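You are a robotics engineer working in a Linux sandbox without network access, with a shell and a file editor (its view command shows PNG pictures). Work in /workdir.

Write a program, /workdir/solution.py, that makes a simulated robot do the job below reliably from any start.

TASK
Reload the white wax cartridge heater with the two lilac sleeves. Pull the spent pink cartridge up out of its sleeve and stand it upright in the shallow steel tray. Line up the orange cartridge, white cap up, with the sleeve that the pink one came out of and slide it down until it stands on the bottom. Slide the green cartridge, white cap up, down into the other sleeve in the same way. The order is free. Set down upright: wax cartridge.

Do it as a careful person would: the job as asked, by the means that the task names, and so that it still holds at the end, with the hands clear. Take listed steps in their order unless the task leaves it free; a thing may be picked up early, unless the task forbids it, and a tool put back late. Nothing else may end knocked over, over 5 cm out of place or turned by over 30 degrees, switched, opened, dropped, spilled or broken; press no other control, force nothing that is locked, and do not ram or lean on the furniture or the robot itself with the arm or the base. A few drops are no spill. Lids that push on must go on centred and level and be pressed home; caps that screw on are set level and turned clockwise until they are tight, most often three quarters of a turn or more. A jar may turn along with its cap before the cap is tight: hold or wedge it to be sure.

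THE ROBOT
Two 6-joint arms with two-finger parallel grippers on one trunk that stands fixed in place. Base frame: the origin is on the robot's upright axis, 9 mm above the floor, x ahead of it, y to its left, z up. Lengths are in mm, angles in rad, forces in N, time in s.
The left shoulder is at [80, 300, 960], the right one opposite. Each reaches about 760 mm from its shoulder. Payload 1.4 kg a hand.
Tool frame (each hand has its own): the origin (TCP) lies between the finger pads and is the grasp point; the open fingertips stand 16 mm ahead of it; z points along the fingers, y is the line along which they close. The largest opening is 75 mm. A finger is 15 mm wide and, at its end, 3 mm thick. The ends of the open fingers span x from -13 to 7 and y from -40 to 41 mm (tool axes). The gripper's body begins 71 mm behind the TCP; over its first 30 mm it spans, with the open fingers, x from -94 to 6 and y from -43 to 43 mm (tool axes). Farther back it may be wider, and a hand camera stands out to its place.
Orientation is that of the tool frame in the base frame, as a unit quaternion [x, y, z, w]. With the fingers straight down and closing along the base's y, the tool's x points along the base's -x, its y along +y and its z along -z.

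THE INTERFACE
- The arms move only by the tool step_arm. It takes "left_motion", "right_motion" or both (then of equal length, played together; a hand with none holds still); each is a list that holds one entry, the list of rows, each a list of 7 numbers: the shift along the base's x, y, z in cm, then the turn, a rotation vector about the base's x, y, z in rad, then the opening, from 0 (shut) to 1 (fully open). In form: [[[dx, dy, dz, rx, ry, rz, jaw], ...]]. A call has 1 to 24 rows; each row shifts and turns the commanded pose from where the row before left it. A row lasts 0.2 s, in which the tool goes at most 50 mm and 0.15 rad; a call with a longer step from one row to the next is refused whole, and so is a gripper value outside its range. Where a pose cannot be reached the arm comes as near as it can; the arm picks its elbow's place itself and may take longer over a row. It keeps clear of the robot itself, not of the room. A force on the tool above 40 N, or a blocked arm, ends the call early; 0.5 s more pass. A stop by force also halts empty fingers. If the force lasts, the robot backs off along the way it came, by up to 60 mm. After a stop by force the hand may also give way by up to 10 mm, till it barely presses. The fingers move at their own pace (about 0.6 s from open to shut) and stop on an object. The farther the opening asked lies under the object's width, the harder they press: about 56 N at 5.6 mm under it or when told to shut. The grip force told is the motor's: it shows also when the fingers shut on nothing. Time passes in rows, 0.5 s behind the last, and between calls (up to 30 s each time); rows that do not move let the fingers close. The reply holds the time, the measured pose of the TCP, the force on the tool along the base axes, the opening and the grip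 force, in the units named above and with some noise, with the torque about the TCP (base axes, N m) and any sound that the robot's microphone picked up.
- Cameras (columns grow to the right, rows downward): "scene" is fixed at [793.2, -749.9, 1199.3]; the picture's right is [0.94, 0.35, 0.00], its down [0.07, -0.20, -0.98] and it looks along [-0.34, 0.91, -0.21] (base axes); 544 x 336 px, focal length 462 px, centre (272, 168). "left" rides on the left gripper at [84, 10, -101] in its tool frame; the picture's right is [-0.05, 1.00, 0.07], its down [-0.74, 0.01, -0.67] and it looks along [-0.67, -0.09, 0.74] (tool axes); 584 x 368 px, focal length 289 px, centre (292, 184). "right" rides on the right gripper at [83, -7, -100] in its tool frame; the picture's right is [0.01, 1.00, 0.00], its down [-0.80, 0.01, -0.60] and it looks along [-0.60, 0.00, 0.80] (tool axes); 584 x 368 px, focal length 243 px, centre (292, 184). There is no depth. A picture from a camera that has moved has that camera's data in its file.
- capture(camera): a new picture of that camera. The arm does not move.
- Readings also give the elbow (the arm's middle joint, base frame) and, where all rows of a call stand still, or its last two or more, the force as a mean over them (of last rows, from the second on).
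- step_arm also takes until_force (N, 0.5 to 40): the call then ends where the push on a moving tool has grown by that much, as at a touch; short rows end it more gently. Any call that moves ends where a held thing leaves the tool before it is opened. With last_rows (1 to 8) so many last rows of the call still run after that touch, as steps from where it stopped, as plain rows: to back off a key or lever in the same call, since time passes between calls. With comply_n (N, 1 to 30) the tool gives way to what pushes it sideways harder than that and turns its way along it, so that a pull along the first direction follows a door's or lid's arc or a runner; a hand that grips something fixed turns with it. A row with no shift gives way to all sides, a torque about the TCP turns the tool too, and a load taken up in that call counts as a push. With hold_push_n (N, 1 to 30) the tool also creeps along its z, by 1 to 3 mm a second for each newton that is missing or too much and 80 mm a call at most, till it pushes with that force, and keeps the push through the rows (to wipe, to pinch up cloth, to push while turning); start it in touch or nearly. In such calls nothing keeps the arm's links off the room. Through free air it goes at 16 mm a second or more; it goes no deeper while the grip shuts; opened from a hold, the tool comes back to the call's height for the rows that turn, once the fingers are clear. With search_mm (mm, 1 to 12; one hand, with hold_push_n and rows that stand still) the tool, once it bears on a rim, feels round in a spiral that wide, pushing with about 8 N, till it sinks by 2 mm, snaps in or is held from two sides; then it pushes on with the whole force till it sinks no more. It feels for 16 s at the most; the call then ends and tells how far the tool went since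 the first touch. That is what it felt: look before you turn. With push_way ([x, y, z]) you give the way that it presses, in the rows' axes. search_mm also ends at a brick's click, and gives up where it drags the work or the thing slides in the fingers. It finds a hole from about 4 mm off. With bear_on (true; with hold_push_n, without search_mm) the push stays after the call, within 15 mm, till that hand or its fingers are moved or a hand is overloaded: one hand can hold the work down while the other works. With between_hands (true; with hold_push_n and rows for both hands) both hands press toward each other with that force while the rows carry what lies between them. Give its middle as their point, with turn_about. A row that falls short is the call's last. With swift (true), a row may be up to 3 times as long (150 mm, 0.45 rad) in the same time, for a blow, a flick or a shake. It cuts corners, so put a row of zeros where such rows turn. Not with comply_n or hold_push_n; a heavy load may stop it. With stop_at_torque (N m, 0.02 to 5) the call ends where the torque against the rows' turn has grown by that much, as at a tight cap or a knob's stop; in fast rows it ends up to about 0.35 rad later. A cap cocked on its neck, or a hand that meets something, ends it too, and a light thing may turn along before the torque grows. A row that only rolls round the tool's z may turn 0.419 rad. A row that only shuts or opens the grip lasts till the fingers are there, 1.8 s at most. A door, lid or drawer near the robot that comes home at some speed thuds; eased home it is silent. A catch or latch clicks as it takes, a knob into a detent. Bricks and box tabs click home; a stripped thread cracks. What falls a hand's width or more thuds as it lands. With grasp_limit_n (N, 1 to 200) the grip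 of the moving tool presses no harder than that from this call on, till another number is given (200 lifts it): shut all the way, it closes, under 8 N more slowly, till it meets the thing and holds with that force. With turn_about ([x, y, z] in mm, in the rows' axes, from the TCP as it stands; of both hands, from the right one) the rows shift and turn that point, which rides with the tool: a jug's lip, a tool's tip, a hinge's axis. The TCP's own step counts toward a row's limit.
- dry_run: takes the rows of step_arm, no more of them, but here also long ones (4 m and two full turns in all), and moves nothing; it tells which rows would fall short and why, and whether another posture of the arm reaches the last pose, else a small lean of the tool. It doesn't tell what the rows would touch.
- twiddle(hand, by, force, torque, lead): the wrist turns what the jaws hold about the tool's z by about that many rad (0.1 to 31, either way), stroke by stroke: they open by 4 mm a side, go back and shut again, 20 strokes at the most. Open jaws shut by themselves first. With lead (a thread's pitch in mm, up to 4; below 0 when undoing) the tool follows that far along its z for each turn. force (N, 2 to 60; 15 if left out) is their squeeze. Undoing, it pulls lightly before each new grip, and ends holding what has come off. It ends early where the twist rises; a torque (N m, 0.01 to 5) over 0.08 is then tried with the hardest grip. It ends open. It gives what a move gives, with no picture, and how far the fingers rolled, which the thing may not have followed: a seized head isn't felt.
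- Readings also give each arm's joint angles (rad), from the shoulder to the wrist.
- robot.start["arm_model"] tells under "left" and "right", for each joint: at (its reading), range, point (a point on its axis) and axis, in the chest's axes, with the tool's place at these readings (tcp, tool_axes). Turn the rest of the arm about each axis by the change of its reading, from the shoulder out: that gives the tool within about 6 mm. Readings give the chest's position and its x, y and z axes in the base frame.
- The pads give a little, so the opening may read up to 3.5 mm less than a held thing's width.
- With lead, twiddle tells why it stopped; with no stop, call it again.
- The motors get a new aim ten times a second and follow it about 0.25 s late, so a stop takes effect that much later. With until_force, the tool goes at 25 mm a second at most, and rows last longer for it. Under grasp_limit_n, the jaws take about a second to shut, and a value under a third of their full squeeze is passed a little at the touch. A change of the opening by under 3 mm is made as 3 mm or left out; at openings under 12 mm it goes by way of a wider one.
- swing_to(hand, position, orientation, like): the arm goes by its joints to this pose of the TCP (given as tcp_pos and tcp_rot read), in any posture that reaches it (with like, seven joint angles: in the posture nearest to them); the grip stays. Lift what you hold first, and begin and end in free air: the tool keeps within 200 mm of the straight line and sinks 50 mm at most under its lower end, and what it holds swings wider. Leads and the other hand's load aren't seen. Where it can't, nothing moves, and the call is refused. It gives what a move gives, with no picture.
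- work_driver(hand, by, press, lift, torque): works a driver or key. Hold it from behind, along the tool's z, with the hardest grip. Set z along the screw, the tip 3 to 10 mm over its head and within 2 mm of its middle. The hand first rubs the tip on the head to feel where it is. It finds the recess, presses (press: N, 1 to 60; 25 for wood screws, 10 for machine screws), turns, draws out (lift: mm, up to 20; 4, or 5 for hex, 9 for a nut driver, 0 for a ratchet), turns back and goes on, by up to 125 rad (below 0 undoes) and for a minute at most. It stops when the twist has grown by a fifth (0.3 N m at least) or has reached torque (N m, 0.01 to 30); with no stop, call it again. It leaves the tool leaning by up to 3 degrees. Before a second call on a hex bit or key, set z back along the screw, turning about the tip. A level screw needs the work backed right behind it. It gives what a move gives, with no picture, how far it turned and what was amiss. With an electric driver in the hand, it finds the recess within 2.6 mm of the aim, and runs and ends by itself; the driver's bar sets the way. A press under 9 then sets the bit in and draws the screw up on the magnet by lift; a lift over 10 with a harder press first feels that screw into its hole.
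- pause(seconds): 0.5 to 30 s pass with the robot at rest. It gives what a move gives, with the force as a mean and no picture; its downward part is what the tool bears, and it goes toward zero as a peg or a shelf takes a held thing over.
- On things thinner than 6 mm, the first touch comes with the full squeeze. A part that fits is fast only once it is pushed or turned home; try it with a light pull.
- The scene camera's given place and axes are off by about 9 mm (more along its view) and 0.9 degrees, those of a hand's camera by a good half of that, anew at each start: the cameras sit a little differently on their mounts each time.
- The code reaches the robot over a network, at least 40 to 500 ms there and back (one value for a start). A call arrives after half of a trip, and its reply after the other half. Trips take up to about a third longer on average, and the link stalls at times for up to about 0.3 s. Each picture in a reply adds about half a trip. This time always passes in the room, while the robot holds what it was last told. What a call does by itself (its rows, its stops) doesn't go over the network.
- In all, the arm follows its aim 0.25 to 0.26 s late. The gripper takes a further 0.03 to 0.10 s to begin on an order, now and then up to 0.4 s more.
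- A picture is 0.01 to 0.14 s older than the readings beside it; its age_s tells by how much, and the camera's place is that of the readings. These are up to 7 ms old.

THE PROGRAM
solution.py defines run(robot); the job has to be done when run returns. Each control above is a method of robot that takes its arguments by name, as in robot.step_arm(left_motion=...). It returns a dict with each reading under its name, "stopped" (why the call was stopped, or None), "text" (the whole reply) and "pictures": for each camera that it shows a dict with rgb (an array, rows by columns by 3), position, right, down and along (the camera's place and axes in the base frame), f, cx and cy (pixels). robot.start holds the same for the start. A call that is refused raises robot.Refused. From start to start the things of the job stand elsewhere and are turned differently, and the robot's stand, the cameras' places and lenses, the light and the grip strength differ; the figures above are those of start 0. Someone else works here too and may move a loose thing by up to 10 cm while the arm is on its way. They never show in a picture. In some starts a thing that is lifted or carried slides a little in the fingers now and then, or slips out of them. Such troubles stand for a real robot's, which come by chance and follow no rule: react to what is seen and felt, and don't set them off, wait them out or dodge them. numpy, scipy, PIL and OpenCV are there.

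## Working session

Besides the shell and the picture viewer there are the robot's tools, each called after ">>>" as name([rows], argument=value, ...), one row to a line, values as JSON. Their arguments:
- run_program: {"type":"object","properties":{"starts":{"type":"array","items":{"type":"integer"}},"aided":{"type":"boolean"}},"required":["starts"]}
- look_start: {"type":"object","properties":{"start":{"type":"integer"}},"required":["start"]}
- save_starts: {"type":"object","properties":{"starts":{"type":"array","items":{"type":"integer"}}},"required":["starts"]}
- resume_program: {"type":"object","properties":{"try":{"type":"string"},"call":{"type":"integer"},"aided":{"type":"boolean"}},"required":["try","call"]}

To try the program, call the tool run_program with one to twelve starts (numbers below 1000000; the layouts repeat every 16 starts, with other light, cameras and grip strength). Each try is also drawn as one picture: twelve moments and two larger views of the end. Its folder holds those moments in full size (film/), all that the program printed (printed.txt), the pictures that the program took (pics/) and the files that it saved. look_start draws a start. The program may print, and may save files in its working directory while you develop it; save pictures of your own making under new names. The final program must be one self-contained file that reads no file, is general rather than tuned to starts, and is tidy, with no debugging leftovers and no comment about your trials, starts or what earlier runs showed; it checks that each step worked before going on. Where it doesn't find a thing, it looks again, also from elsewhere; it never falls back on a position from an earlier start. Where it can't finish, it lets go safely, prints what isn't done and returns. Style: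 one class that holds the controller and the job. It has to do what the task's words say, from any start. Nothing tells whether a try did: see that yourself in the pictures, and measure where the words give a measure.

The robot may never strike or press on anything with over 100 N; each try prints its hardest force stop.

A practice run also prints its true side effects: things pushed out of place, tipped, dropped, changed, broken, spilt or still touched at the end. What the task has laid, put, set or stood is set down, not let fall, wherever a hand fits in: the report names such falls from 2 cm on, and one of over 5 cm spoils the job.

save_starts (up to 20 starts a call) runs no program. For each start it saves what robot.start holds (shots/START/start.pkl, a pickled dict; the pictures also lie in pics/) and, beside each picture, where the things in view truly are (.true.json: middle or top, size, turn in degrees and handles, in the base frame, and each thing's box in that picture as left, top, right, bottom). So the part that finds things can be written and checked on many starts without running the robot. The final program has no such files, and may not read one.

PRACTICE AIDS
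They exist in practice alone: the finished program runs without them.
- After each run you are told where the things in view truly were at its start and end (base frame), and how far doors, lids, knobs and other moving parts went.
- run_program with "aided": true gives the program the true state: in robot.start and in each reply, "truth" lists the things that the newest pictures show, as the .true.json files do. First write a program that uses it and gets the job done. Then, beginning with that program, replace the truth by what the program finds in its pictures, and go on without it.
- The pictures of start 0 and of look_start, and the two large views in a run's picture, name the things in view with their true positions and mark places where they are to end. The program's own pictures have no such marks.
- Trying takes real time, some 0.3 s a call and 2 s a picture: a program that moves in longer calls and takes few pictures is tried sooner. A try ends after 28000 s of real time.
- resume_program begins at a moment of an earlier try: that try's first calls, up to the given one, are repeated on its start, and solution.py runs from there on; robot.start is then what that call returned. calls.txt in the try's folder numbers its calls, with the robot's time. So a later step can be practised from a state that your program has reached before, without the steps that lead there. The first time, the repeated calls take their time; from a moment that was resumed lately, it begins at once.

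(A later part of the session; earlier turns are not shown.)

View /workdir/dev/m0.png

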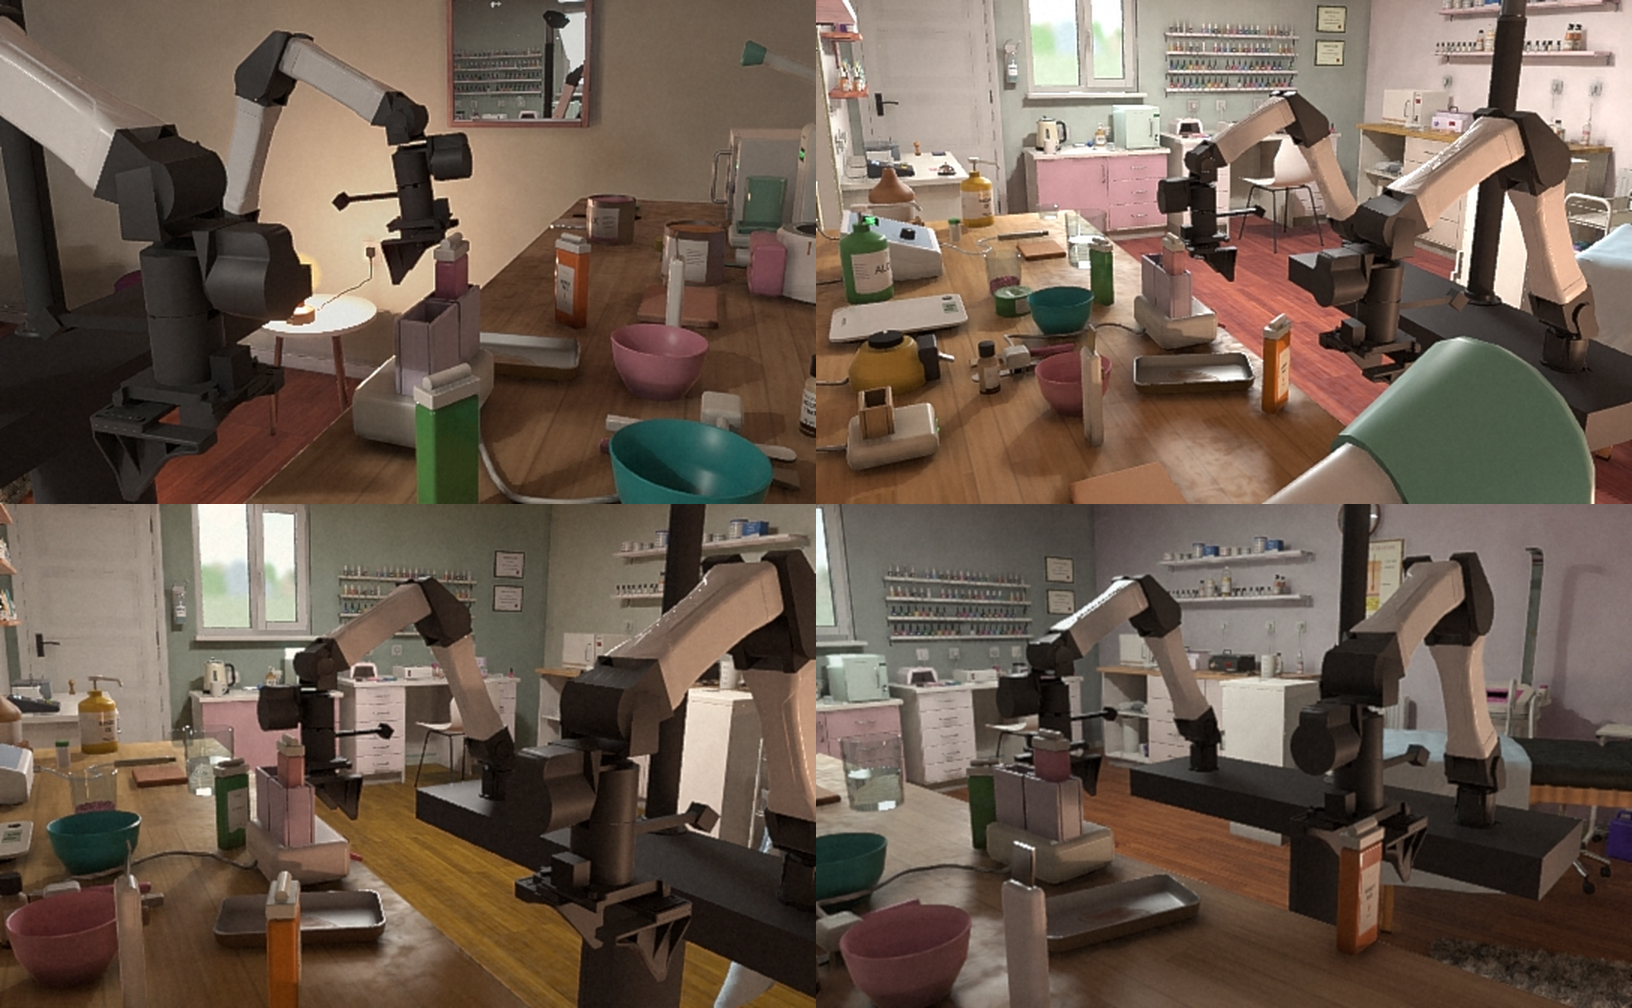

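View /workdir/dev/m1.png

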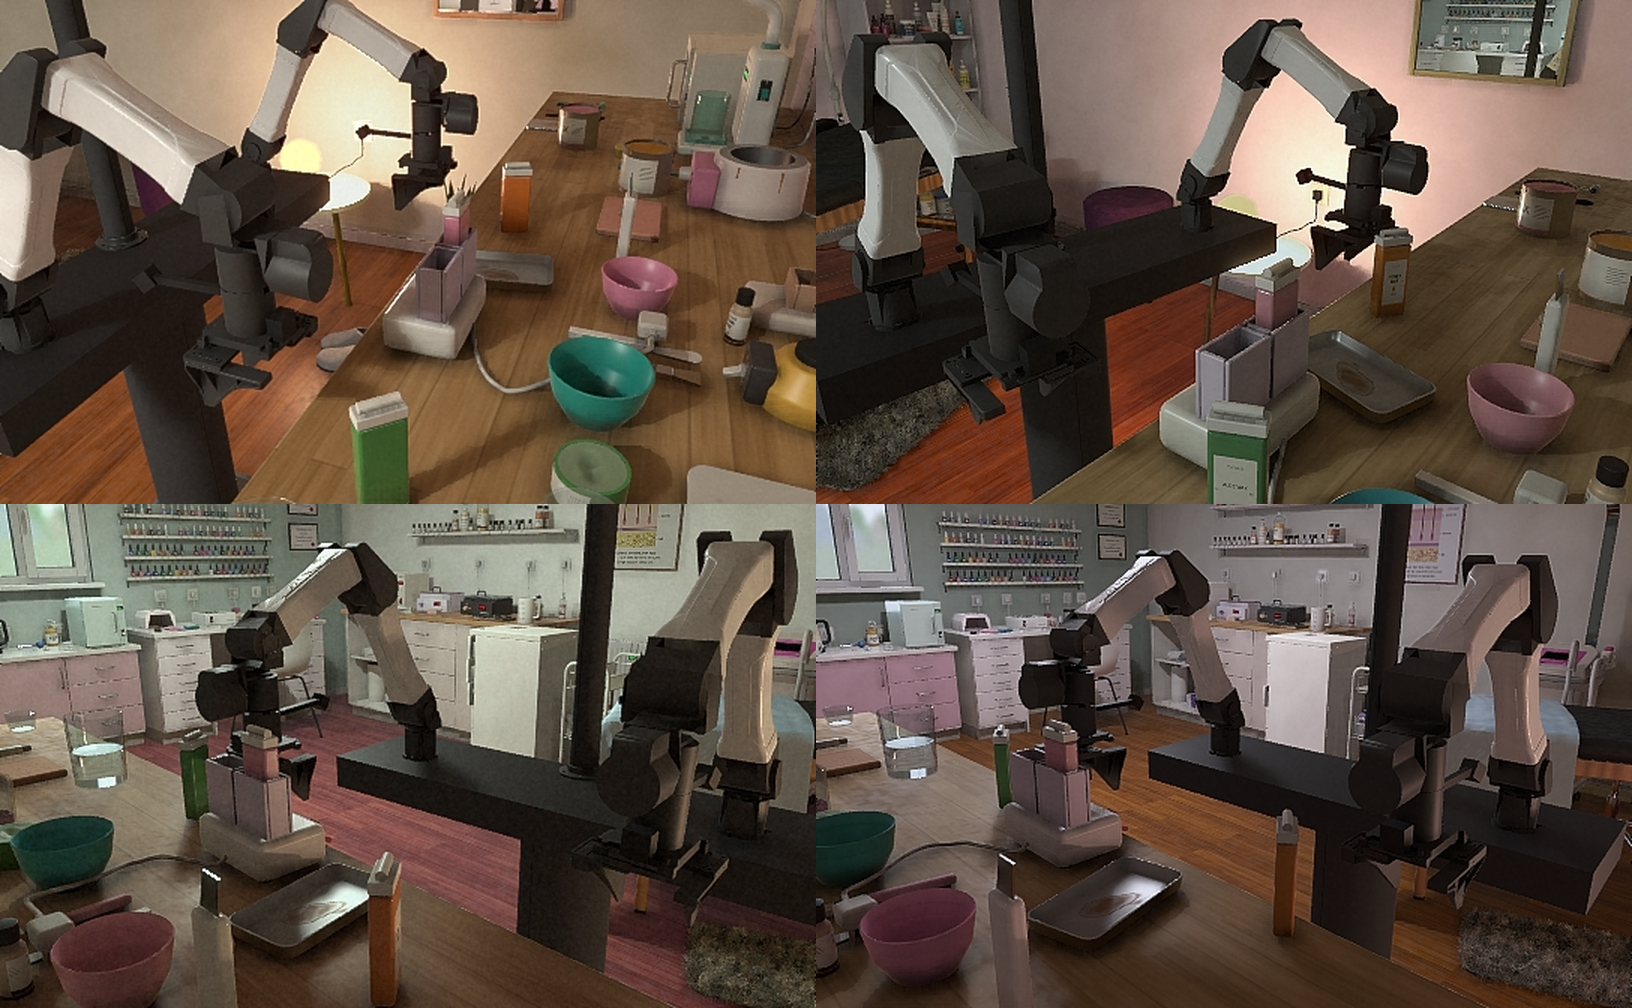

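View /workdir/dev/m2.png

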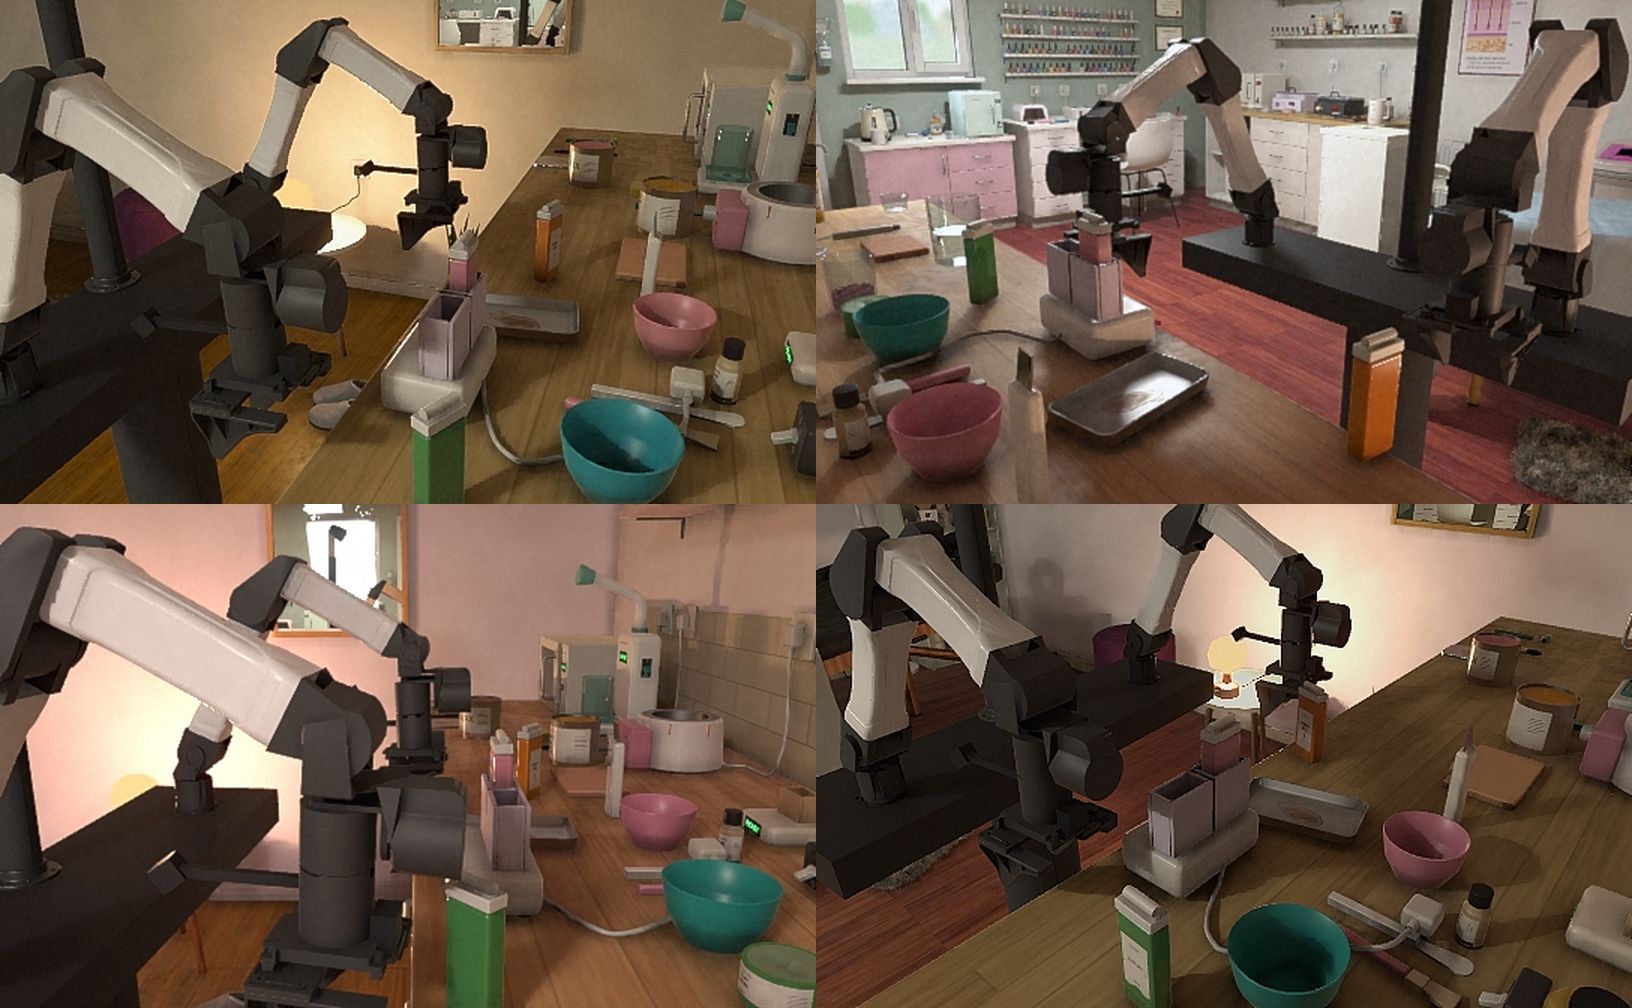

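View /workdir/dev/m3.png

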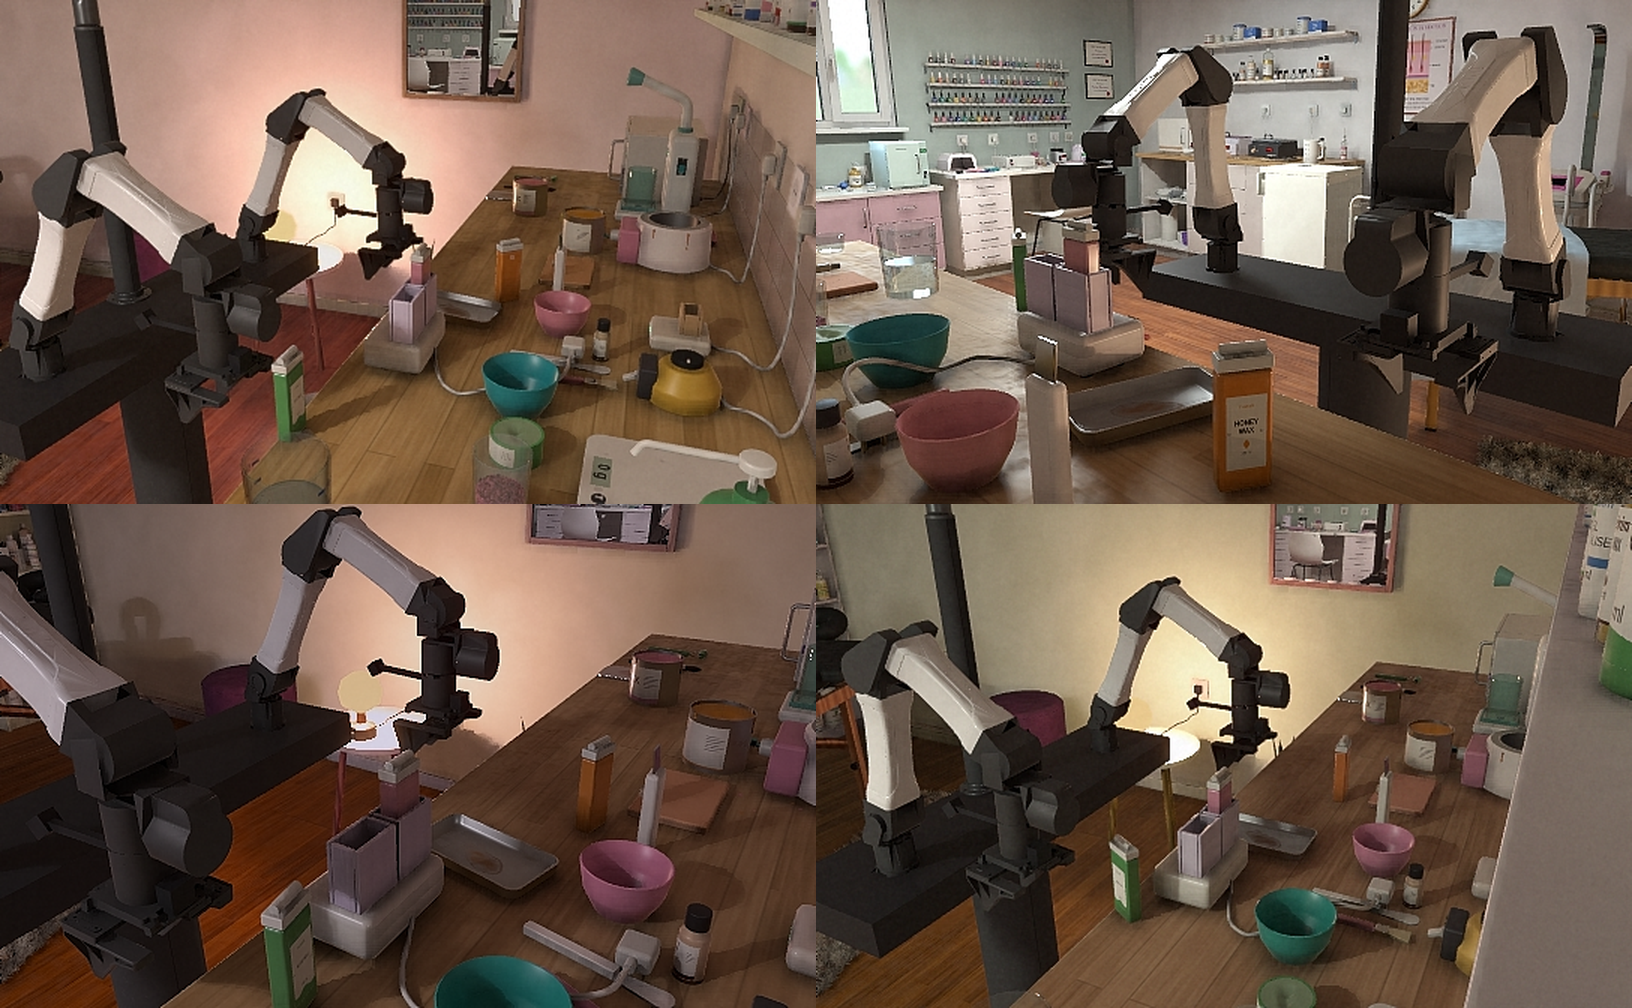

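```bash
cd /workdir; python3 -c "
import cv2,scipy,numpy;print(cv2.__version__,scipy.__version__,numpy.__version__)"; free -g; which gcc g++; cat > dev/kin0.py <<'E'
import pickle,numpy as np
for s in range(4):
  d=pickle.load(open(f'shots/{s}/start.pkl','rb'))
  for h in ['left','right']:
    m=d['arm_model'][h];P=np.array(m['point']);A=np.array(m['axis']);q=np.array(m['at']);R=np.array(m['tool_axes']).T;t=np.array(m['tcp'])
    u=P[3]-P[1];v=P[4]-P[3]
    # wrist centre
    M=np.stack([A[5],-A[6]],1);k=np.linalg.lstsq(M,P[6]-P[5],rcond=None)[0];W=P[5]+k[0]*A[5]
    w=W-P[4]
    el=lambda u:np.arctan2(u[2],u[0])
    print(h,np.linalg.norm(u).round(1),np.linalg.norm(v).round(1),np.linalg.norm(w).round(1),(R.T@(W-t)).round(1),'ang',(el(u)+q[1]).round(4),(el(v)-el(u)+q[3]).round(4),(el(w)-el(v)+q[4]).round(4))
    c=d['pictures'][h]
    from scipy.spatial.transform import Rotation as Ro
    Rt=Ro.from_quat(d[h+'_tcp_rot']).as_matrix()
    print('    cam',(Rt.T@(c['position']-d[h+'_tcp_pos'])).round(1),(Rt.T@c['along']).round(3),c['f'])
print()
for s in range(16):
  d=pickle.load(open(f'shots/{s}/start.pkl','rb'))
  o=[]
  for h in ['left','right']:
    c=d['pictures'][h]
    Rt=Ro.from_quat(d[h+'_tcp_rot']).as_matrix();a=Rt.T@c['along']
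    o+=[(Rt.T@(c['position']-d[h+'_tcp_pos'])).round(0),np.degrees([np.arctan2(-a[0],a[2]),np.arcsin(a[1]),np.arctan(184/c['f'])]).round(0),np.round(d[h+'_tcp_pos'])]
  print(s,*o)
E
python3 dev/kin0.py
```

```text
4.12.0 1.16.1 2.3.5
               total        used        free      shared  buff/cache   available
Mem:               3           0           3           0           0           3
Swap:              0           0           0
left 263.9 252.3 74.0 [ -44.    -0.  -166.3] ang 1.5709 0.2404 -0.2408
    cam [  83.    10.2 -101.5] [-0.673 -0.088  0.734] 288.9
right 264.0 252.2 74.0 [ -44.    -0.  -166.3] ang 1.571 0.2398 -0.2396
    cam [  84.6   -6.5 -100.2] [-0.601  0.001  0.799] 242.6
left 264.0 252.3 74.0 [ -44.    -0.  -166.3] ang 1.5709 0.24 -0.2405
    cam [  83.5    6.7 -105.4] [-0.671 -0.107  0.734] 265.5
right 264.0 252.2 74.0 [ -44.1    0.  -166.3] ang 1.5706 0.2405 -0.24
    cam [  84.4  -13.6 -101.7] [-0.573  0.058  0.818] 276.4
left 264.0 252.2 74.0 [ -44.    -0.  -166.4] ang 1.5708 0.2401 -0.2394
    cam [  81.6   12.4 -100.4] [-0.643 -0.01   0.766] 295.0
right 264.0 252.2 74.0 [-4.400e+01  1.000e-01 -1.663e+02] ang 1.5708 0.2404 -0.2405
    cam [  81.6  -12.8 -100.3] [-0.645  0.06   0.762] 279.5
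left 264.0 252.2 74.0 [ -44.1   -0.  -166.3] ang 1.5708 0.2403 -0.2401
    cam [  77.2    3.7 -103.5] [-0.563 -0.036  0.826] 255.6
right 264.0 252.3 74.0 [ -44.     0.  -166.4] ang 1.5708 0.2401 -0.2411
    cam [  79.7   -2.2 -104.1] [-0.594  0.114  0.796] 272.2

0 [  83.   10. -101.] [42. -5. 32.] [401. 299. 899.] [  85.   -6. -100.] [37.  0. 37.] [ 397. -300.  885.]
1 [  83.    7. -105.] [42. -6. 35.] [397. 301. 886.] [  84.  -14. -102.] [35.  3. 34.] [ 398. -298.  884.]
2 [  82.   12. -100.] [40. -1. 32.] [398. 302. 885.] [  82.  -13. -100.] [40.  3. 33.] [ 397. -302.  884.]
3 [  77.    4. -103.] [34. -2. 36.] [398. 300. 886.] [  80.   -2. -104.] [37.  7. 34.] [ 397. -301.  885.]
4 [  85.    1. -101.] [33. -4. 32.] [398. 302. 886.] [  86.   -9. -106.] [36.  1. 34.] [ 398. -303.  884.]
5 [  80.    2. -102.] [38. -5. 32.] [398. 303. 885.] [  80.   -4. -104.] [38.  1. 32.] [ 399. -303.  884.]
6 [  82.   13. -101.] [35.  0. 36.] [397. 302. 886.] [  79.  -12. -103.] [34.  6. 33.] [ 398. -299.  885.]
7 [ 73.   9. -98.] [42. -2. 36.] [399. 300. 886.] [  84.   -3. -105.] [41.  3. 36.] [ 396. -301.  884.]
8 [  83.   10. -104.] [33.  0. 36.] [396. 300. 884.] [  82.   -9. -102.] [38.  2. 37.] [ 396. -301.  884.]
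9 [  80.   11. -103.] [37.  1. 35.] [305. 302. 884.] [  83.   -7. -104.] [39.  6. 34.] [ 397. -299.  884.]
10 [  87.    9. -106.] [39. -6. 32.] [395. 304. 886.] [  87.   -4. -105.] [34.  2. 35.] [ 398. -301.  884.]
11 [  84.   10. -103.] [37. -3. 32.] [398. 302. 887.] [  84.  -12. -104.] [35.  6. 34.] [ 398. -302.  884.]
12 [  83.    6. -101.] [37. -7. 31.] [396. 300. 888.] [  81.  -13. -101.] [41.  6. 31.] [ 398. -297.  884.]
13 [  82.    8. -104.] [35. -2. 32.] [398. 298. 885.] [  87.   -8. -104.] [33.  3. 36.] [ 306. -300.  884.]
14 [  85.    6. -106.] [42. -7. 33.] [397. 300. 885.] [  80.   -4. -104.] [40.  3. 37.] [ 399. -303.  884.]
15 [  75.    9. -102.] [35. -7. 32.] [396. 298. 888.] [  78.   -3. -101.] [43.  1. 36.] [ 307. -300.  884.]which: no gcc in (/usr/local/sbin:/usr/local/bin:/usr/sbin:/usr/bin:/sbin:/bin)
which: no g++ in (/usr/local/sbin:/usr/local/bin:/usr/sbin:/usr/bin:/sbin:/bin)
```

```bash
cd /workdir; cat > dev/kin.py <<'E'
import numpy as np
from scipy.spatial.transform import Rotation as Ro
L1,L2,L3=264.,252.25,74.
WR=np.array([-44.,0,-166.3])
def tool_R(yaw,pitch,roll=0.):
    z=np.array([np.cos(yaw)*np.cos(pitch),np.sin(yaw)*np.cos(pitch),-np.sin(pitch)])
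    y=np.array([-np.sin(yaw),np.cos(yaw),0]);x=np.cross(y,z)
    return np.stack([x,y,z],1)@Ro.from_rotvec([0,0,roll]).as_matrix()
def ik(h,p,R):
    s=1 if h=='left' else -1
    W=p+R@WR-np.array([60,300*s,960])
    a=np.arctan2(W[1],W[0]);e=np.array([np.cos(a),np.sin(a),0]);n=np.array([-np.sin(a),np.cos(a),0])
    z=R[:,2];ew=np.arctan2(z[2],z@e);q6=np.arcsin(np.clip(z@n,-1,1))
    r=W@e-20-L3*np.cos(ew);hh=W[2]-L3*np.sin(ew);D=np.hypot(r,hh)
    c=np.clip((D*D-L1*L1-L2*L2)/(2*L1*L2),-1,1);b=np.arccos(c)
    eu=np.arctan2(hh,r)+np.arctan2(L2*np.sin(b),L1+L2*np.cos(b))
    q2=np.pi/2-eu;q4=b+.2402;q5=eu-b-.2402-ew
    d=e*np.cos(ew)+np.array([0,0,np.sin(ew)]);x0=np.cross(n,d)
    q7=np.arctan2(np.cross(x0,R[:,0])@z,x0@R[:,0])
    return D,np.array([a,q2,q4,q5,q6,q7])
def ok(h,p,R,Dm=505):
    D,q=ik(h,p,R)
    return D<Dm and abs(q[3])<1.48 and abs(q[4])<1.45 and abs(q[5])<2.0 and q[2]<3 and -1.5<q[1]<2
if __name__=='__main__':
    import json
    for s in range(16):
        T={}
        for c in ['scene','left','right']:
            for t in json.load(open(f'shots/{s}/pics/000_{c}.true.json'))['things']:
                if 'centre' in t:T[t['name']]=t
        r=T['rose wax cartridge'];p=np.array(r['centre']);p[2]=r['foot_top_z'][0]+74+8+100;yaw=np.radians(r['yaw']+90)
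        def mp(h,p,yaw):
            o=[a for a in range(-10,91,2) if ok(h,p,tool_R(yaw,np.radians(a)))]
            return (o[0],o[-1]) if o else None
        p2=p+72*np.array([np.sin(yaw),-np.cos(yaw),0])
        t=np.array(T['kidney tray']['centre'])+[0,0,120]
        out=[s,'Lsl L',mp('left',p,yaw),'R',mp('right',p,yaw),'Rsl R',mp('right',p2,yaw),'tray R',mp('right',t,.5)]
        for n,h in [('honey','left'),('aloe','right')]:
            c=T[n+' wax cartridge'];p=np.array(c['centre'])+[0,0,45]
            ys=[(c['yaw']+90*k+180)%360-180 for k in range(4)]
            out+=['|',n]+[f"{'NW'[k%2]}{y:.0f}:{mp(h,p,np.radians(y))}" for k,y in enumerate(ys) if mp(h,p,np.radians(y))]
        print(*out)
E
python3 dev/kin.py
```

```text
0 Lsl L (-10, 18) R (-10, 32) Rsl R (-10, 40) tray R (-10, 30) | honey N-44:(-10, 34) W46:(-10, 22) | aloe W-32:(-10, 46) N58:(-10, 32)
1 Lsl L (-10, 16) R (-10, 24) Rsl R (-10, 32) tray R (-10, 18) | honey W-52:(-6, 64) N38:(-8, 64) | aloe N-63:(-8, 6) W27:(-10, 40)
2 Lsl L (-10, 16) R (-10, 32) Rsl R (-10, 42) tray R (-10, 30) | honey W-26:(-10, 30) | aloe N20:(-10, 58)
3 Lsl L (-10, 12) R (-10, 24) Rsl R (-10, 30) tray R (-10, 10) | honey N0:(-6, 72) | aloe N-38:(-10, 40) W52:(-10, 44)
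4 Lsl L (-10, 14) R (-10, 28) Rsl R (-10, 34) tray R (-10, 24) | honey W-67:(-6, 24) N23:(-10, 52) | aloe W-48:(-10, 42) N42:(-10, 34)
5 Lsl L (-10, -8) R (-10, 34) Rsl R (-10, 36) tray R (-10, 34) | honey N64:(12, 36) W-26:(-8, 68) | aloe N31:(-10, 34) W-59:(-8, 4)
6 Lsl L (-10, 6) R (-10, 40) Rsl R (-10, 46) tray R (-10, 40) | honey W-57:(-10, 30) N33:(-10, 28) | aloe N24:(-6, 78) W-66:(-4, 76)
7 Lsl L (-10, 2) R (-10, 36) Rsl R (-10, 42) tray R (-10, 30) | honey N35:(-6, 66) W-55:(-8, 66) | aloe N55:(-2, 62) W-35:(-8, 70)
8 Lsl L (-10, 6) R (-10, 32) Rsl R (-10, 38) tray R (-10, 28) | honey W-20:(-10, 44) | aloe W-28:(-10, 48) N62:(-6, 12)
9 Lsl L (-10, 10) R (-10, 36) Rsl R (-10, 42) tray R (-10, 28) | honey N-7:(-6, 78) | aloe N28:(-10, 48) W-62:(-10, 36)
10 Lsl L (-10, 30) R (-10, 22) Rsl R (-10, 30) tray R (-10, 10) | honey N58:(-10, 40) W-32:(-10, 44) | aloe N-42:(-6, 66) W48:(-8, 66)
11 Lsl L (-10, 6) R (-10, 40) Rsl R (-10, 46) tray R (-10, 38) | honey N-24:(-10, 68) | aloe N-9:(-10, 48)
12 Lsl L (-10, 20) R (-10, 16) Rsl R (-10, 24) tray R (-10, 4) | honey W-41:(-10, 24) N49:(-10, 16) | aloe W4:(-10, 68)
13 Lsl L (-10, 16) R (-10, 42) Rsl R (-10, 48) tray R (-10, 38) | honey N-33:(-10, 50) W57:(-6, 20) | aloe N-122:(82, 90) W-32:(-4, 86) N58:(8, 90)
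14 Lsl L (-10, 12) R (-10, 32) Rsl R (-10, 38) tray R (-10, 28) | honey W-15:(-10, 30) | aloe W8:(-10, 62)
15 Lsl L (-10, 18) R (-10, 38) Rsl R (-10, 44) tray R (-10, 38) | honey W7:(-10, 50) | aloe N-26:(-4, 84) W64:(-2, 82)
```

```bash
cd /workdir; cat > solution.py <<'E'
import numpy as np, pickle, os, sys, time
from scipy.spatial.transform import Rotation as Ro
def tool_R(yaw,pitch,roll=0.):
    z=np.array([np.cos(yaw)*np.cos(pitch),np.sin(yaw)*np.cos(pitch),-np.sin(pitch)])
    y=np.array([-np.sin(yaw),np.cos(yaw),0]);x=np.cross(y,z)
    return np.stack([x,y,z],1)@Ro.from_rotvec([0,0,roll]).as_matrix()
def run(robot):
    print(os.getcwd(),os.listdir('.'),os.path.exists('/workdir/dev'),[a for a in dir(robot) if a[0]!='_'])
    st=robot.start; log=[st]
    cmd={h:[np.array(st[h+'_tcp_pos']),Ro.from_quat(st[h+'_tcp_rot']).as_matrix()] for h in ['left','right']}
    def show(r):
        for h in cmd:
            print('  ',h,r['time_s'],np.round(np.array(r[h+'_tcp_pos'])-cmd[h][0],1),np.degrees((Ro.from_quat(r[h+'_tcp_rot'])*Ro.from_matrix(cmd[h][1]).inv()).as_rotvec()).round(1),r[h+'_force'],r[h+'_joint angles'],r['stopped'],list(r.get('pictures',{})))
    def go(goals):
        n=1;D={}
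        for h,(p,R) in goals.items():
            dp=np.array(p)-cmd[h][0];dr=Ro.from_matrix(R@cmd[h][1].T).as_rotvec();D[h]=(dp,dr)
            n=max(n,int(np.ceil(max(np.linalg.norm(dp)/30,np.linalg.norm(dr)/.1))))
            cmd[h]=[np.array(p,float),R]
        r=robot.step_arm(**{h+'_motion':[[[*map(float,dp/10/n),*map(float,dr/n),1.]]*n] for h,(dp,dr) in D.items()})
        show(r);log.append(r);return r
    d=np.radians
    r=go({'left':([330,300,1050],tool_R(0,d(80))),'right':([330,-300,1050],tool_R(0,d(80)))})
    print(r['text']);print({k:v for k,v in r.items() if k not in('pictures','text','truth')})
    for i in range(3): go({h:cmd[h] for h in cmd})
    for g in [
      {'left':([420,250,1060],tool_R(d(-15),d(65))),'right':([420,-250,1060],tool_R(d(15),d(65)))},
      {'left':([430,100,1080],tool_R(d(-35),d(60))),'right':([470,-200,1080],tool_R(d(25),d(60)))},
      {'left':([560,250,1060],tool_R(d(0),d(45))),'right':([500,-100,1080],tool_R(d(0),d(45)))},
      {'left':([520,100,1100],tool_R(d(-35),d(40))),'right':([520,-62,1020],tool_R(d(-4),d(25)))},
      ]:
        r=go(g)
        if not r.get('pictures'):
            for c in ['left','right','scene']:
                r=robot.capture(camera=c);log.append(r)
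            print(r['text'])
    pickle.dump(log,open('log.pkl','wb'))
E
```

```text
(no output)
```

>>> run_program(starts=[0], aided=true)

```text
start 0: the program ran to its end; ended at 16 s after 20 calls; force stops 0; side effects: none; picture: runs/003_start0/film.png
truly, at the start (base frame, mm): rose wax cartridge middle [592.0, -62.0, 975.0], turned -94.0 degrees; kidney tray top [622.0, 76.0, 854.0], turned 3.0 degrees; honey wax cartridge middle [683.0, 238.0, 917.0], turned -44.0 degrees; aloe wax cartridge middle [647.0, -268.0, 917.0], turned -122.0 degrees; wax cartridge heater middle [574.0, -97.0, 917.0], turned -94.0 degrees; kidney tray middle [622.0, 76.0, 861.0], turned 3.0 degrees; water jug middle [570.0, -599.0, 913.0], turned 86.0 degrees; wax cartridge heater cord middle [738.0, -168.0, 861.0]; top tool drawer middle [667.0, 77.0, 696.0], slid to 0.0 (shut 0.0, open 336.0); teal mask bowl middle [822.0, -217.0, 883.0], turned -13.0 degrees; ultrasonic skin scrubber middle [820.0, 178.0, 928.0], turned -94.0 degrees; silicone practice pad middle [833.0, 357.0, 858.0], turned -94.0 degrees
truly, at the end (base frame, mm): rose wax cartridge middle [592.0, -62.0, 975.0], turned -94.0 degrees; kidney tray top [622.0, 76.0, 854.0], turned 3.0 degrees; honey wax cartridge middle [683.0, 238.0, 917.0], turned -44.0 degrees; left cartridge sleeve top [592.0, -62.0, 909.0], turned -94.0 degrees; aloe wax cartridge middle [647.0, -268.0, 917.0], turned -122.0 degrees; right cartridge sleeve top [588.0, -134.0, 909.0], turned -94.0 degrees; wax cartridge heater middle [574.0, -97.0, 917.0], turned -94.0 degrees; kidney tray middle [622.0, 76.0, 861.0], turned 3.0 degrees; wax cartridge heater cord middle [738.0, -168.0, 861.0]; pink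 mask bowl middle [801.0, 45.0, 881.0], turned -17.0 degrees; mask spatula middle [839.0, -69.0, 857.0], turned -4.0 degrees; ultrasonic skin scrubber power button middle [807.0, 179.0, 943.0], slid to -0.0 (shut 0.0, open 4.0); mask brush middle [835.0, -119.0, 857.0], turned -4.0 degrees; teal mask bowl middle [822.0, -217.0, 883.0], turned -13.0 degrees; wax cartridge heater plug middle [860.0, -59.0, 872.0], turned -3.0 degrees; ultrasonic skin scrubber middle [820.0, 178.0, 928.0], turned -94.0 degrees
truly, parts that move: top tool drawer slides from 0 (shut) to 336 (open) mm: 0 at the start, 0 to 0 on the way, 0 at the end; wax cartridge heater switch turns from 0 (shut) to 50 (open) degrees: -0 at the start, -0 to -0 on the way, -0 at the end; ultrasonic skin scrubber power button slides from 0 (shut) to 4 (open) mm: -0 at the start, -0 to -0 on the way, -0 at the end
-0.002, 0.084], 'left_force': [-0.2, 0.6, -2.1], 'left_ft_torque': [0.0, -0.1, 0.02], 'left_opening': 75.0, 'left_gripper_force': 0.1, 'left_joint angles': [-0.002, 0.038, 0.0, 1.508, 1.428, 1.567, -0.007], 'left_elbow': [90.2, 300.1, 1223.9], 'right_tcp_pos': [330.0, -299.1, 1044.1], 'right_tcp_rot': [-0.002, 0.997, 0.001, 0.081], 'right_force': [-1.4, -1.2, -3.4], 'right_ft_torque': [-0.03, -0.06, 0.0], 'right_opening': 75.0, 'right_gripper_force': 0.1, 'right_joint angles': [0.003, 0.042, 0.0, 1.51, 1.429, 1.569, 0.0], 'right_elbow': [91.0, -299.9, 1223.9], "left joints allow a turn about the tool's z of": [2.094, -2.094], "right joints allow a turn about the tool's z of": [2.094, -2.094], 'chest position': [0.0, 0.1, 960.2], 'chest axes': [[1.0, 0.0, 0.0], [0.0, 1.0, 0.0], [0.0, 0.0, 1.0]]}
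   left 2.7 [-0.4  0.4 -4.5] [-0.1  0.6 -0.4] [-1.0, -0.5, -2.3] [-0.003, 0.038, 0.0, 1.508, 1.429, 1.567, -0.007] None []
   right 2.7 [ 0.   0.8 -5.9] [0.1 0.7 0.2] [-0.6, -0.2, -1.5] [0.002, 0.042, 0.0, 1.51, 1.429, 1.569, 0.0] None []
   left 3.6 [-0.4  0.4 -4.5] [-0.1  0.6 -0.4] [-0.2, -0.9, -2.7] [-0.003, 0.038, 0.0, 1.508, 1.429, 1.567, -0.007] None []
   right 3.6 [ 0.   0.8 -5.9] [0.1 0.7 0.2] [-0.5, 0.1, -1.5] [0.002, 0.042, 0.0, 1.51, 1.429, 1.569, 0.0] None []
   left 4.5 [-0.4  0.4 -4.4] [-0.1  0.6 -0.4] [-0.5, -0.7, -3.6] [-0.003, 0.038, 0.0, 1.508, 1.429, 1.567, -0.007] None []
   right 4.5 [ 0.   0.8 -5.9] [0.1 0.7 0.2] [-1.1, -0.7, -2.5] [0.002, 0.042, 0.0, 1.51, 1.429, 1.569, 0.0] None []
   left 6.2 [-4.8  3.  -2. ] [0.2 0.4 0.7] [-3.2, 0.9, -2.4] [0.122, 0.143, 0.0, 1.372, 1.203, 1.52, -0.117] None []
   right 6.2 [-3.6 -2.5  0.1] [-0.2  0.4 -0.6] [2.4, -0.3, 0.6] [0.122, 0.15, 0.0, 1.356, 1.21, 1.518, -0.119] None []
taken
   left 9.0 [ 0.   2.3 -1.7] [ 0.2  0.2 -0. ] [-4.8, 3.5, -5.6] [0.476, 0.337, 0.0, 1.07, 1.22, 1.504, -0.117] None []
   right 9.0 [-0.3 -1.7  0.5] [-0.1 -0.3 -0.8] [-9.2, -2.8, -6.6] [0.215, 0.344, 0.0, 1.052, 1.227, 1.47, -0.182] None []
taken
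   left 12.0 [-2.9 -3.5  4.7] [ 0.1 -0.  -0.5] [-3.7, 0.0, -1.5] [0.129, 0.375, 0.0, 1.196, 0.789, 1.656, 0.084] None []
   right 12.0 [-3.4 -3.7  0.3] [-0.3  0.2  0.4] [-7.9, -5.3, -5.6] [0.511, 0.363, 0.0, 1.133, 0.932, 1.922, 0.37] None []
taken
   left 15.0 [1.2 2.3 1.5] [ 0.  -0.3  0.7] [-5.6, 1.7, -4.2] [0.358, 0.344, 0.0, 1.14, 0.794, 1.388, -0.157] None []
   right 15.0 [ 1.2  0.4 -0.3] [0.4 0.2 0. ] [4.3, 2.1, 1.9] [0.642, 0.309, 0.0, 1.67, 0.147, 2.201, 0.358] None []
taken
```

```bash
cd /workdir; ls -R runs/003_start0 | head -70; head -c 1500 runs/003_start0/printed.txt; cat > dev/mont.py <<'E'
import sys,glob
from PIL import Image,ImageDraw
def mont(fs,out,cols=3,sc=1.0):
    W,H=int(584*sc),int(368*sc)
    M=Image.new('RGB',(cols*W,((len(fs)+cols-1)//cols)*H))
    for i,f in enumerate(fs):
        im=Image.open(f).convert('RGB')
        if 'left' in f or 'right' in f: im=im.rotate(180)
        im=im.resize((int(im.width*sc),int(im.height*sc)),Image.LANCZOS)
        ImageDraw.Draw(im).text((3,3),f.split('/')[-1],fill='yellow')
        M.paste(im,((i%cols)*W,(i//cols)*H))
    M.save(out)
if __name__=='__main__':
    mont(sys.argv[3:],'/workdir/dev/m.png',int(sys.argv[1]),float(sys.argv[2]))
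E
python3 dev/mont.py 3 1 $(ls runs/003_start0/pics/*.png | tail -12)
```

```text
runs/003_start0:
calls.txt
film
film.png
log.pkl
pics
printed.txt
solution.py

runs/003_start0/film:
00_0s.png
01_6s.png
02_6s.png
03_7s.png
04_7s.png
05_10s.png
06_10s.png
07_13s.png
08_13s.png
09_16s.png
10_16s.png
11_16s.png

runs/003_start0/pics:
000_left.json
000_left.png
000_right.json
000_right.png
000_scene.json
000_scene.png
007_left.json
007_left.png
008_right.json
008_right.png
009_scene.json
009_scene.png
011_left.json
011_left.png
012_right.json
012_right.png
013_scene.json
013_scene.png
015_left.json
015_left.png
016_right.json
016_right.png
017_scene.json
017_scene.png
019_left.json
019_left.png
020_right.json
020_right.png
021_scene.json
021_scene.png
/workdir/runs/003_start0 ['.link', 'solution.py', 'printed.txt', 'pics'] True ['Refused', 'start']
   left 1.8 [ 0.3  0.2 -4.5] [-0.2  0.4 -0.4] [-0.2, 0.6, -2.1] [-0.002, 0.038, 0.0, 1.508, 1.428, 1.567, -0.007] None []
   right 1.8 [ 0.   0.9 -5.9] [0.1 0.7 0.2] [-1.4, -1.2, -3.4] [0.003, 0.042, 0.0, 1.51, 1.429, 1.569, 0.0] None []
time_s: 1.8
left_tcp_pos: [330.3, 300.2, 1045.5]
left_tcp_rot: [0.003, 0.996, -0.002, 0.084]
left_force: [-0.2, 0.6, -2.1]
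left_ft_torque: [0.0, -0.1, 0.02]
left_opening: 75.0
left_gripper_force: 0.1
left_joint angles: [-0.002, 0.038, 0.0, 1.508, 1.428, 1.567, -0.007]
left_elbow: [90.2, 300.1, 1223.9]
right_tcp_pos: [330.0, -299.1, 1044.1]
right_tcp_rot: [-0.002, 0.997, 0.001, 0.081]
right_force: [-1.4, -1.2, -3.4]
right_ft_torque: [-0.03, -0.06, 0.0]
right_opening: 75.0
right_gripper_force: 0.1
right_joint angles: [0.003, 0.042, 0.0, 1.51, 1.429, 1.569, 0.0]
right_elbow: [91.0, -299.9, 1223.9]
left joints allow a turn about the tool's z of: [2.094, -2.094]
right joints allow a turn about the tool's z of: [2.094, -2.094]
chest position: [0.0, 0.1, 960.2]
chest axes: [[1.0, 0.0, 0.0], [0.0, 1.0, 0.0], [0.0, 0.0, 1.0]]
{'stopped': None, 'time_s': 1.8, 'left_tcp_pos': [330.3, 300.2, 1045.5], 'left_tcp_rot': [0.003, 0.996, -0.002, 0.084], 'left_force': [-0.2, 0.6, -2.1], 'left_ft_torque': [0.0, -0.1, 0.02], 'left_opening': 75.0, 'left_gripper_force': 0.1, 'left_joint angles': [-0.002, 0.038, 0.0, 1.508, 1.428, 1.567, -0.007], 'left_elbow': [90.2, 30
```

View /workdir/dev/m.png

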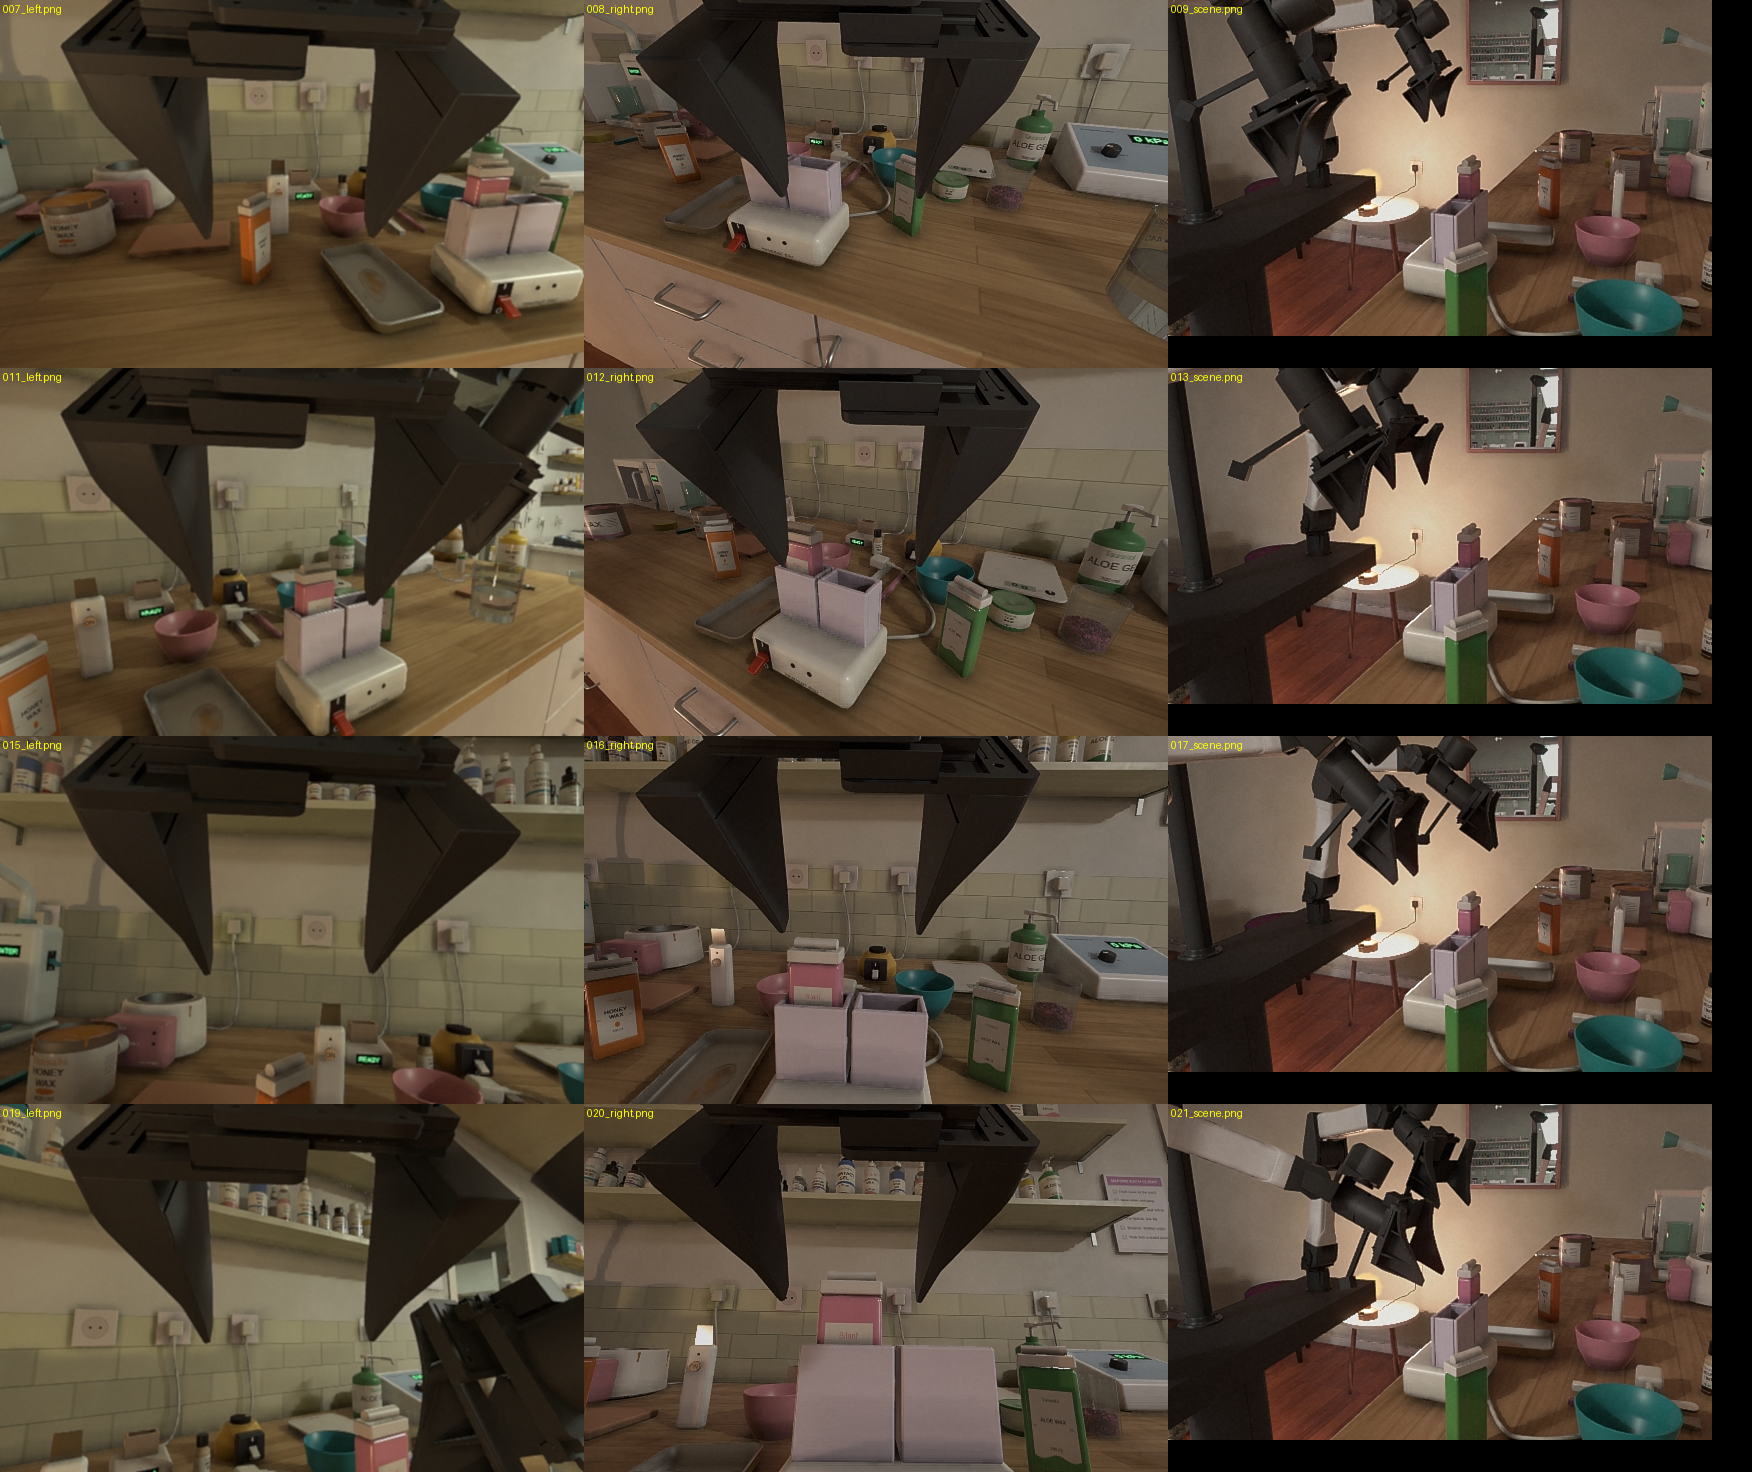

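```bash
cd /workdir; cat > dev/zoom.py <<'E'
import sys
from PIL import Image
def zoom(items,out='/workdir/dev/m.png',H=700):
    ims=[]
    for f,b in items:
        im=Image.open(f).convert('RGB')
        if 'left' in f or 'right' in f: im=im.rotate(180)
        im=im.crop(b);s=H/im.height
        ims.append(im.resize((int(im.width*s),H),Image.BICUBIC))
    M=Image.new('RGB',(sum(i.width for i in ims),H));x=0
    for i in ims:M.paste(i,(x,0));x+=i.width
    M=M.point(lambda v:min(255,int(v*1.4)))
    M.save(out)
E
cd dev; python3 -c "
from zoom import *
p='/workdir/runs/003_start0/pics/'
zoom([(p+'020_right.png',(205,160,325,280)),(p+'012_right.png',(155,150,315,350)),(p+'012_right.png',(340,200,420,320)),(p+'021_scene.png',(260,230,330,336))],H=600)"
```

```text
(no output)
```

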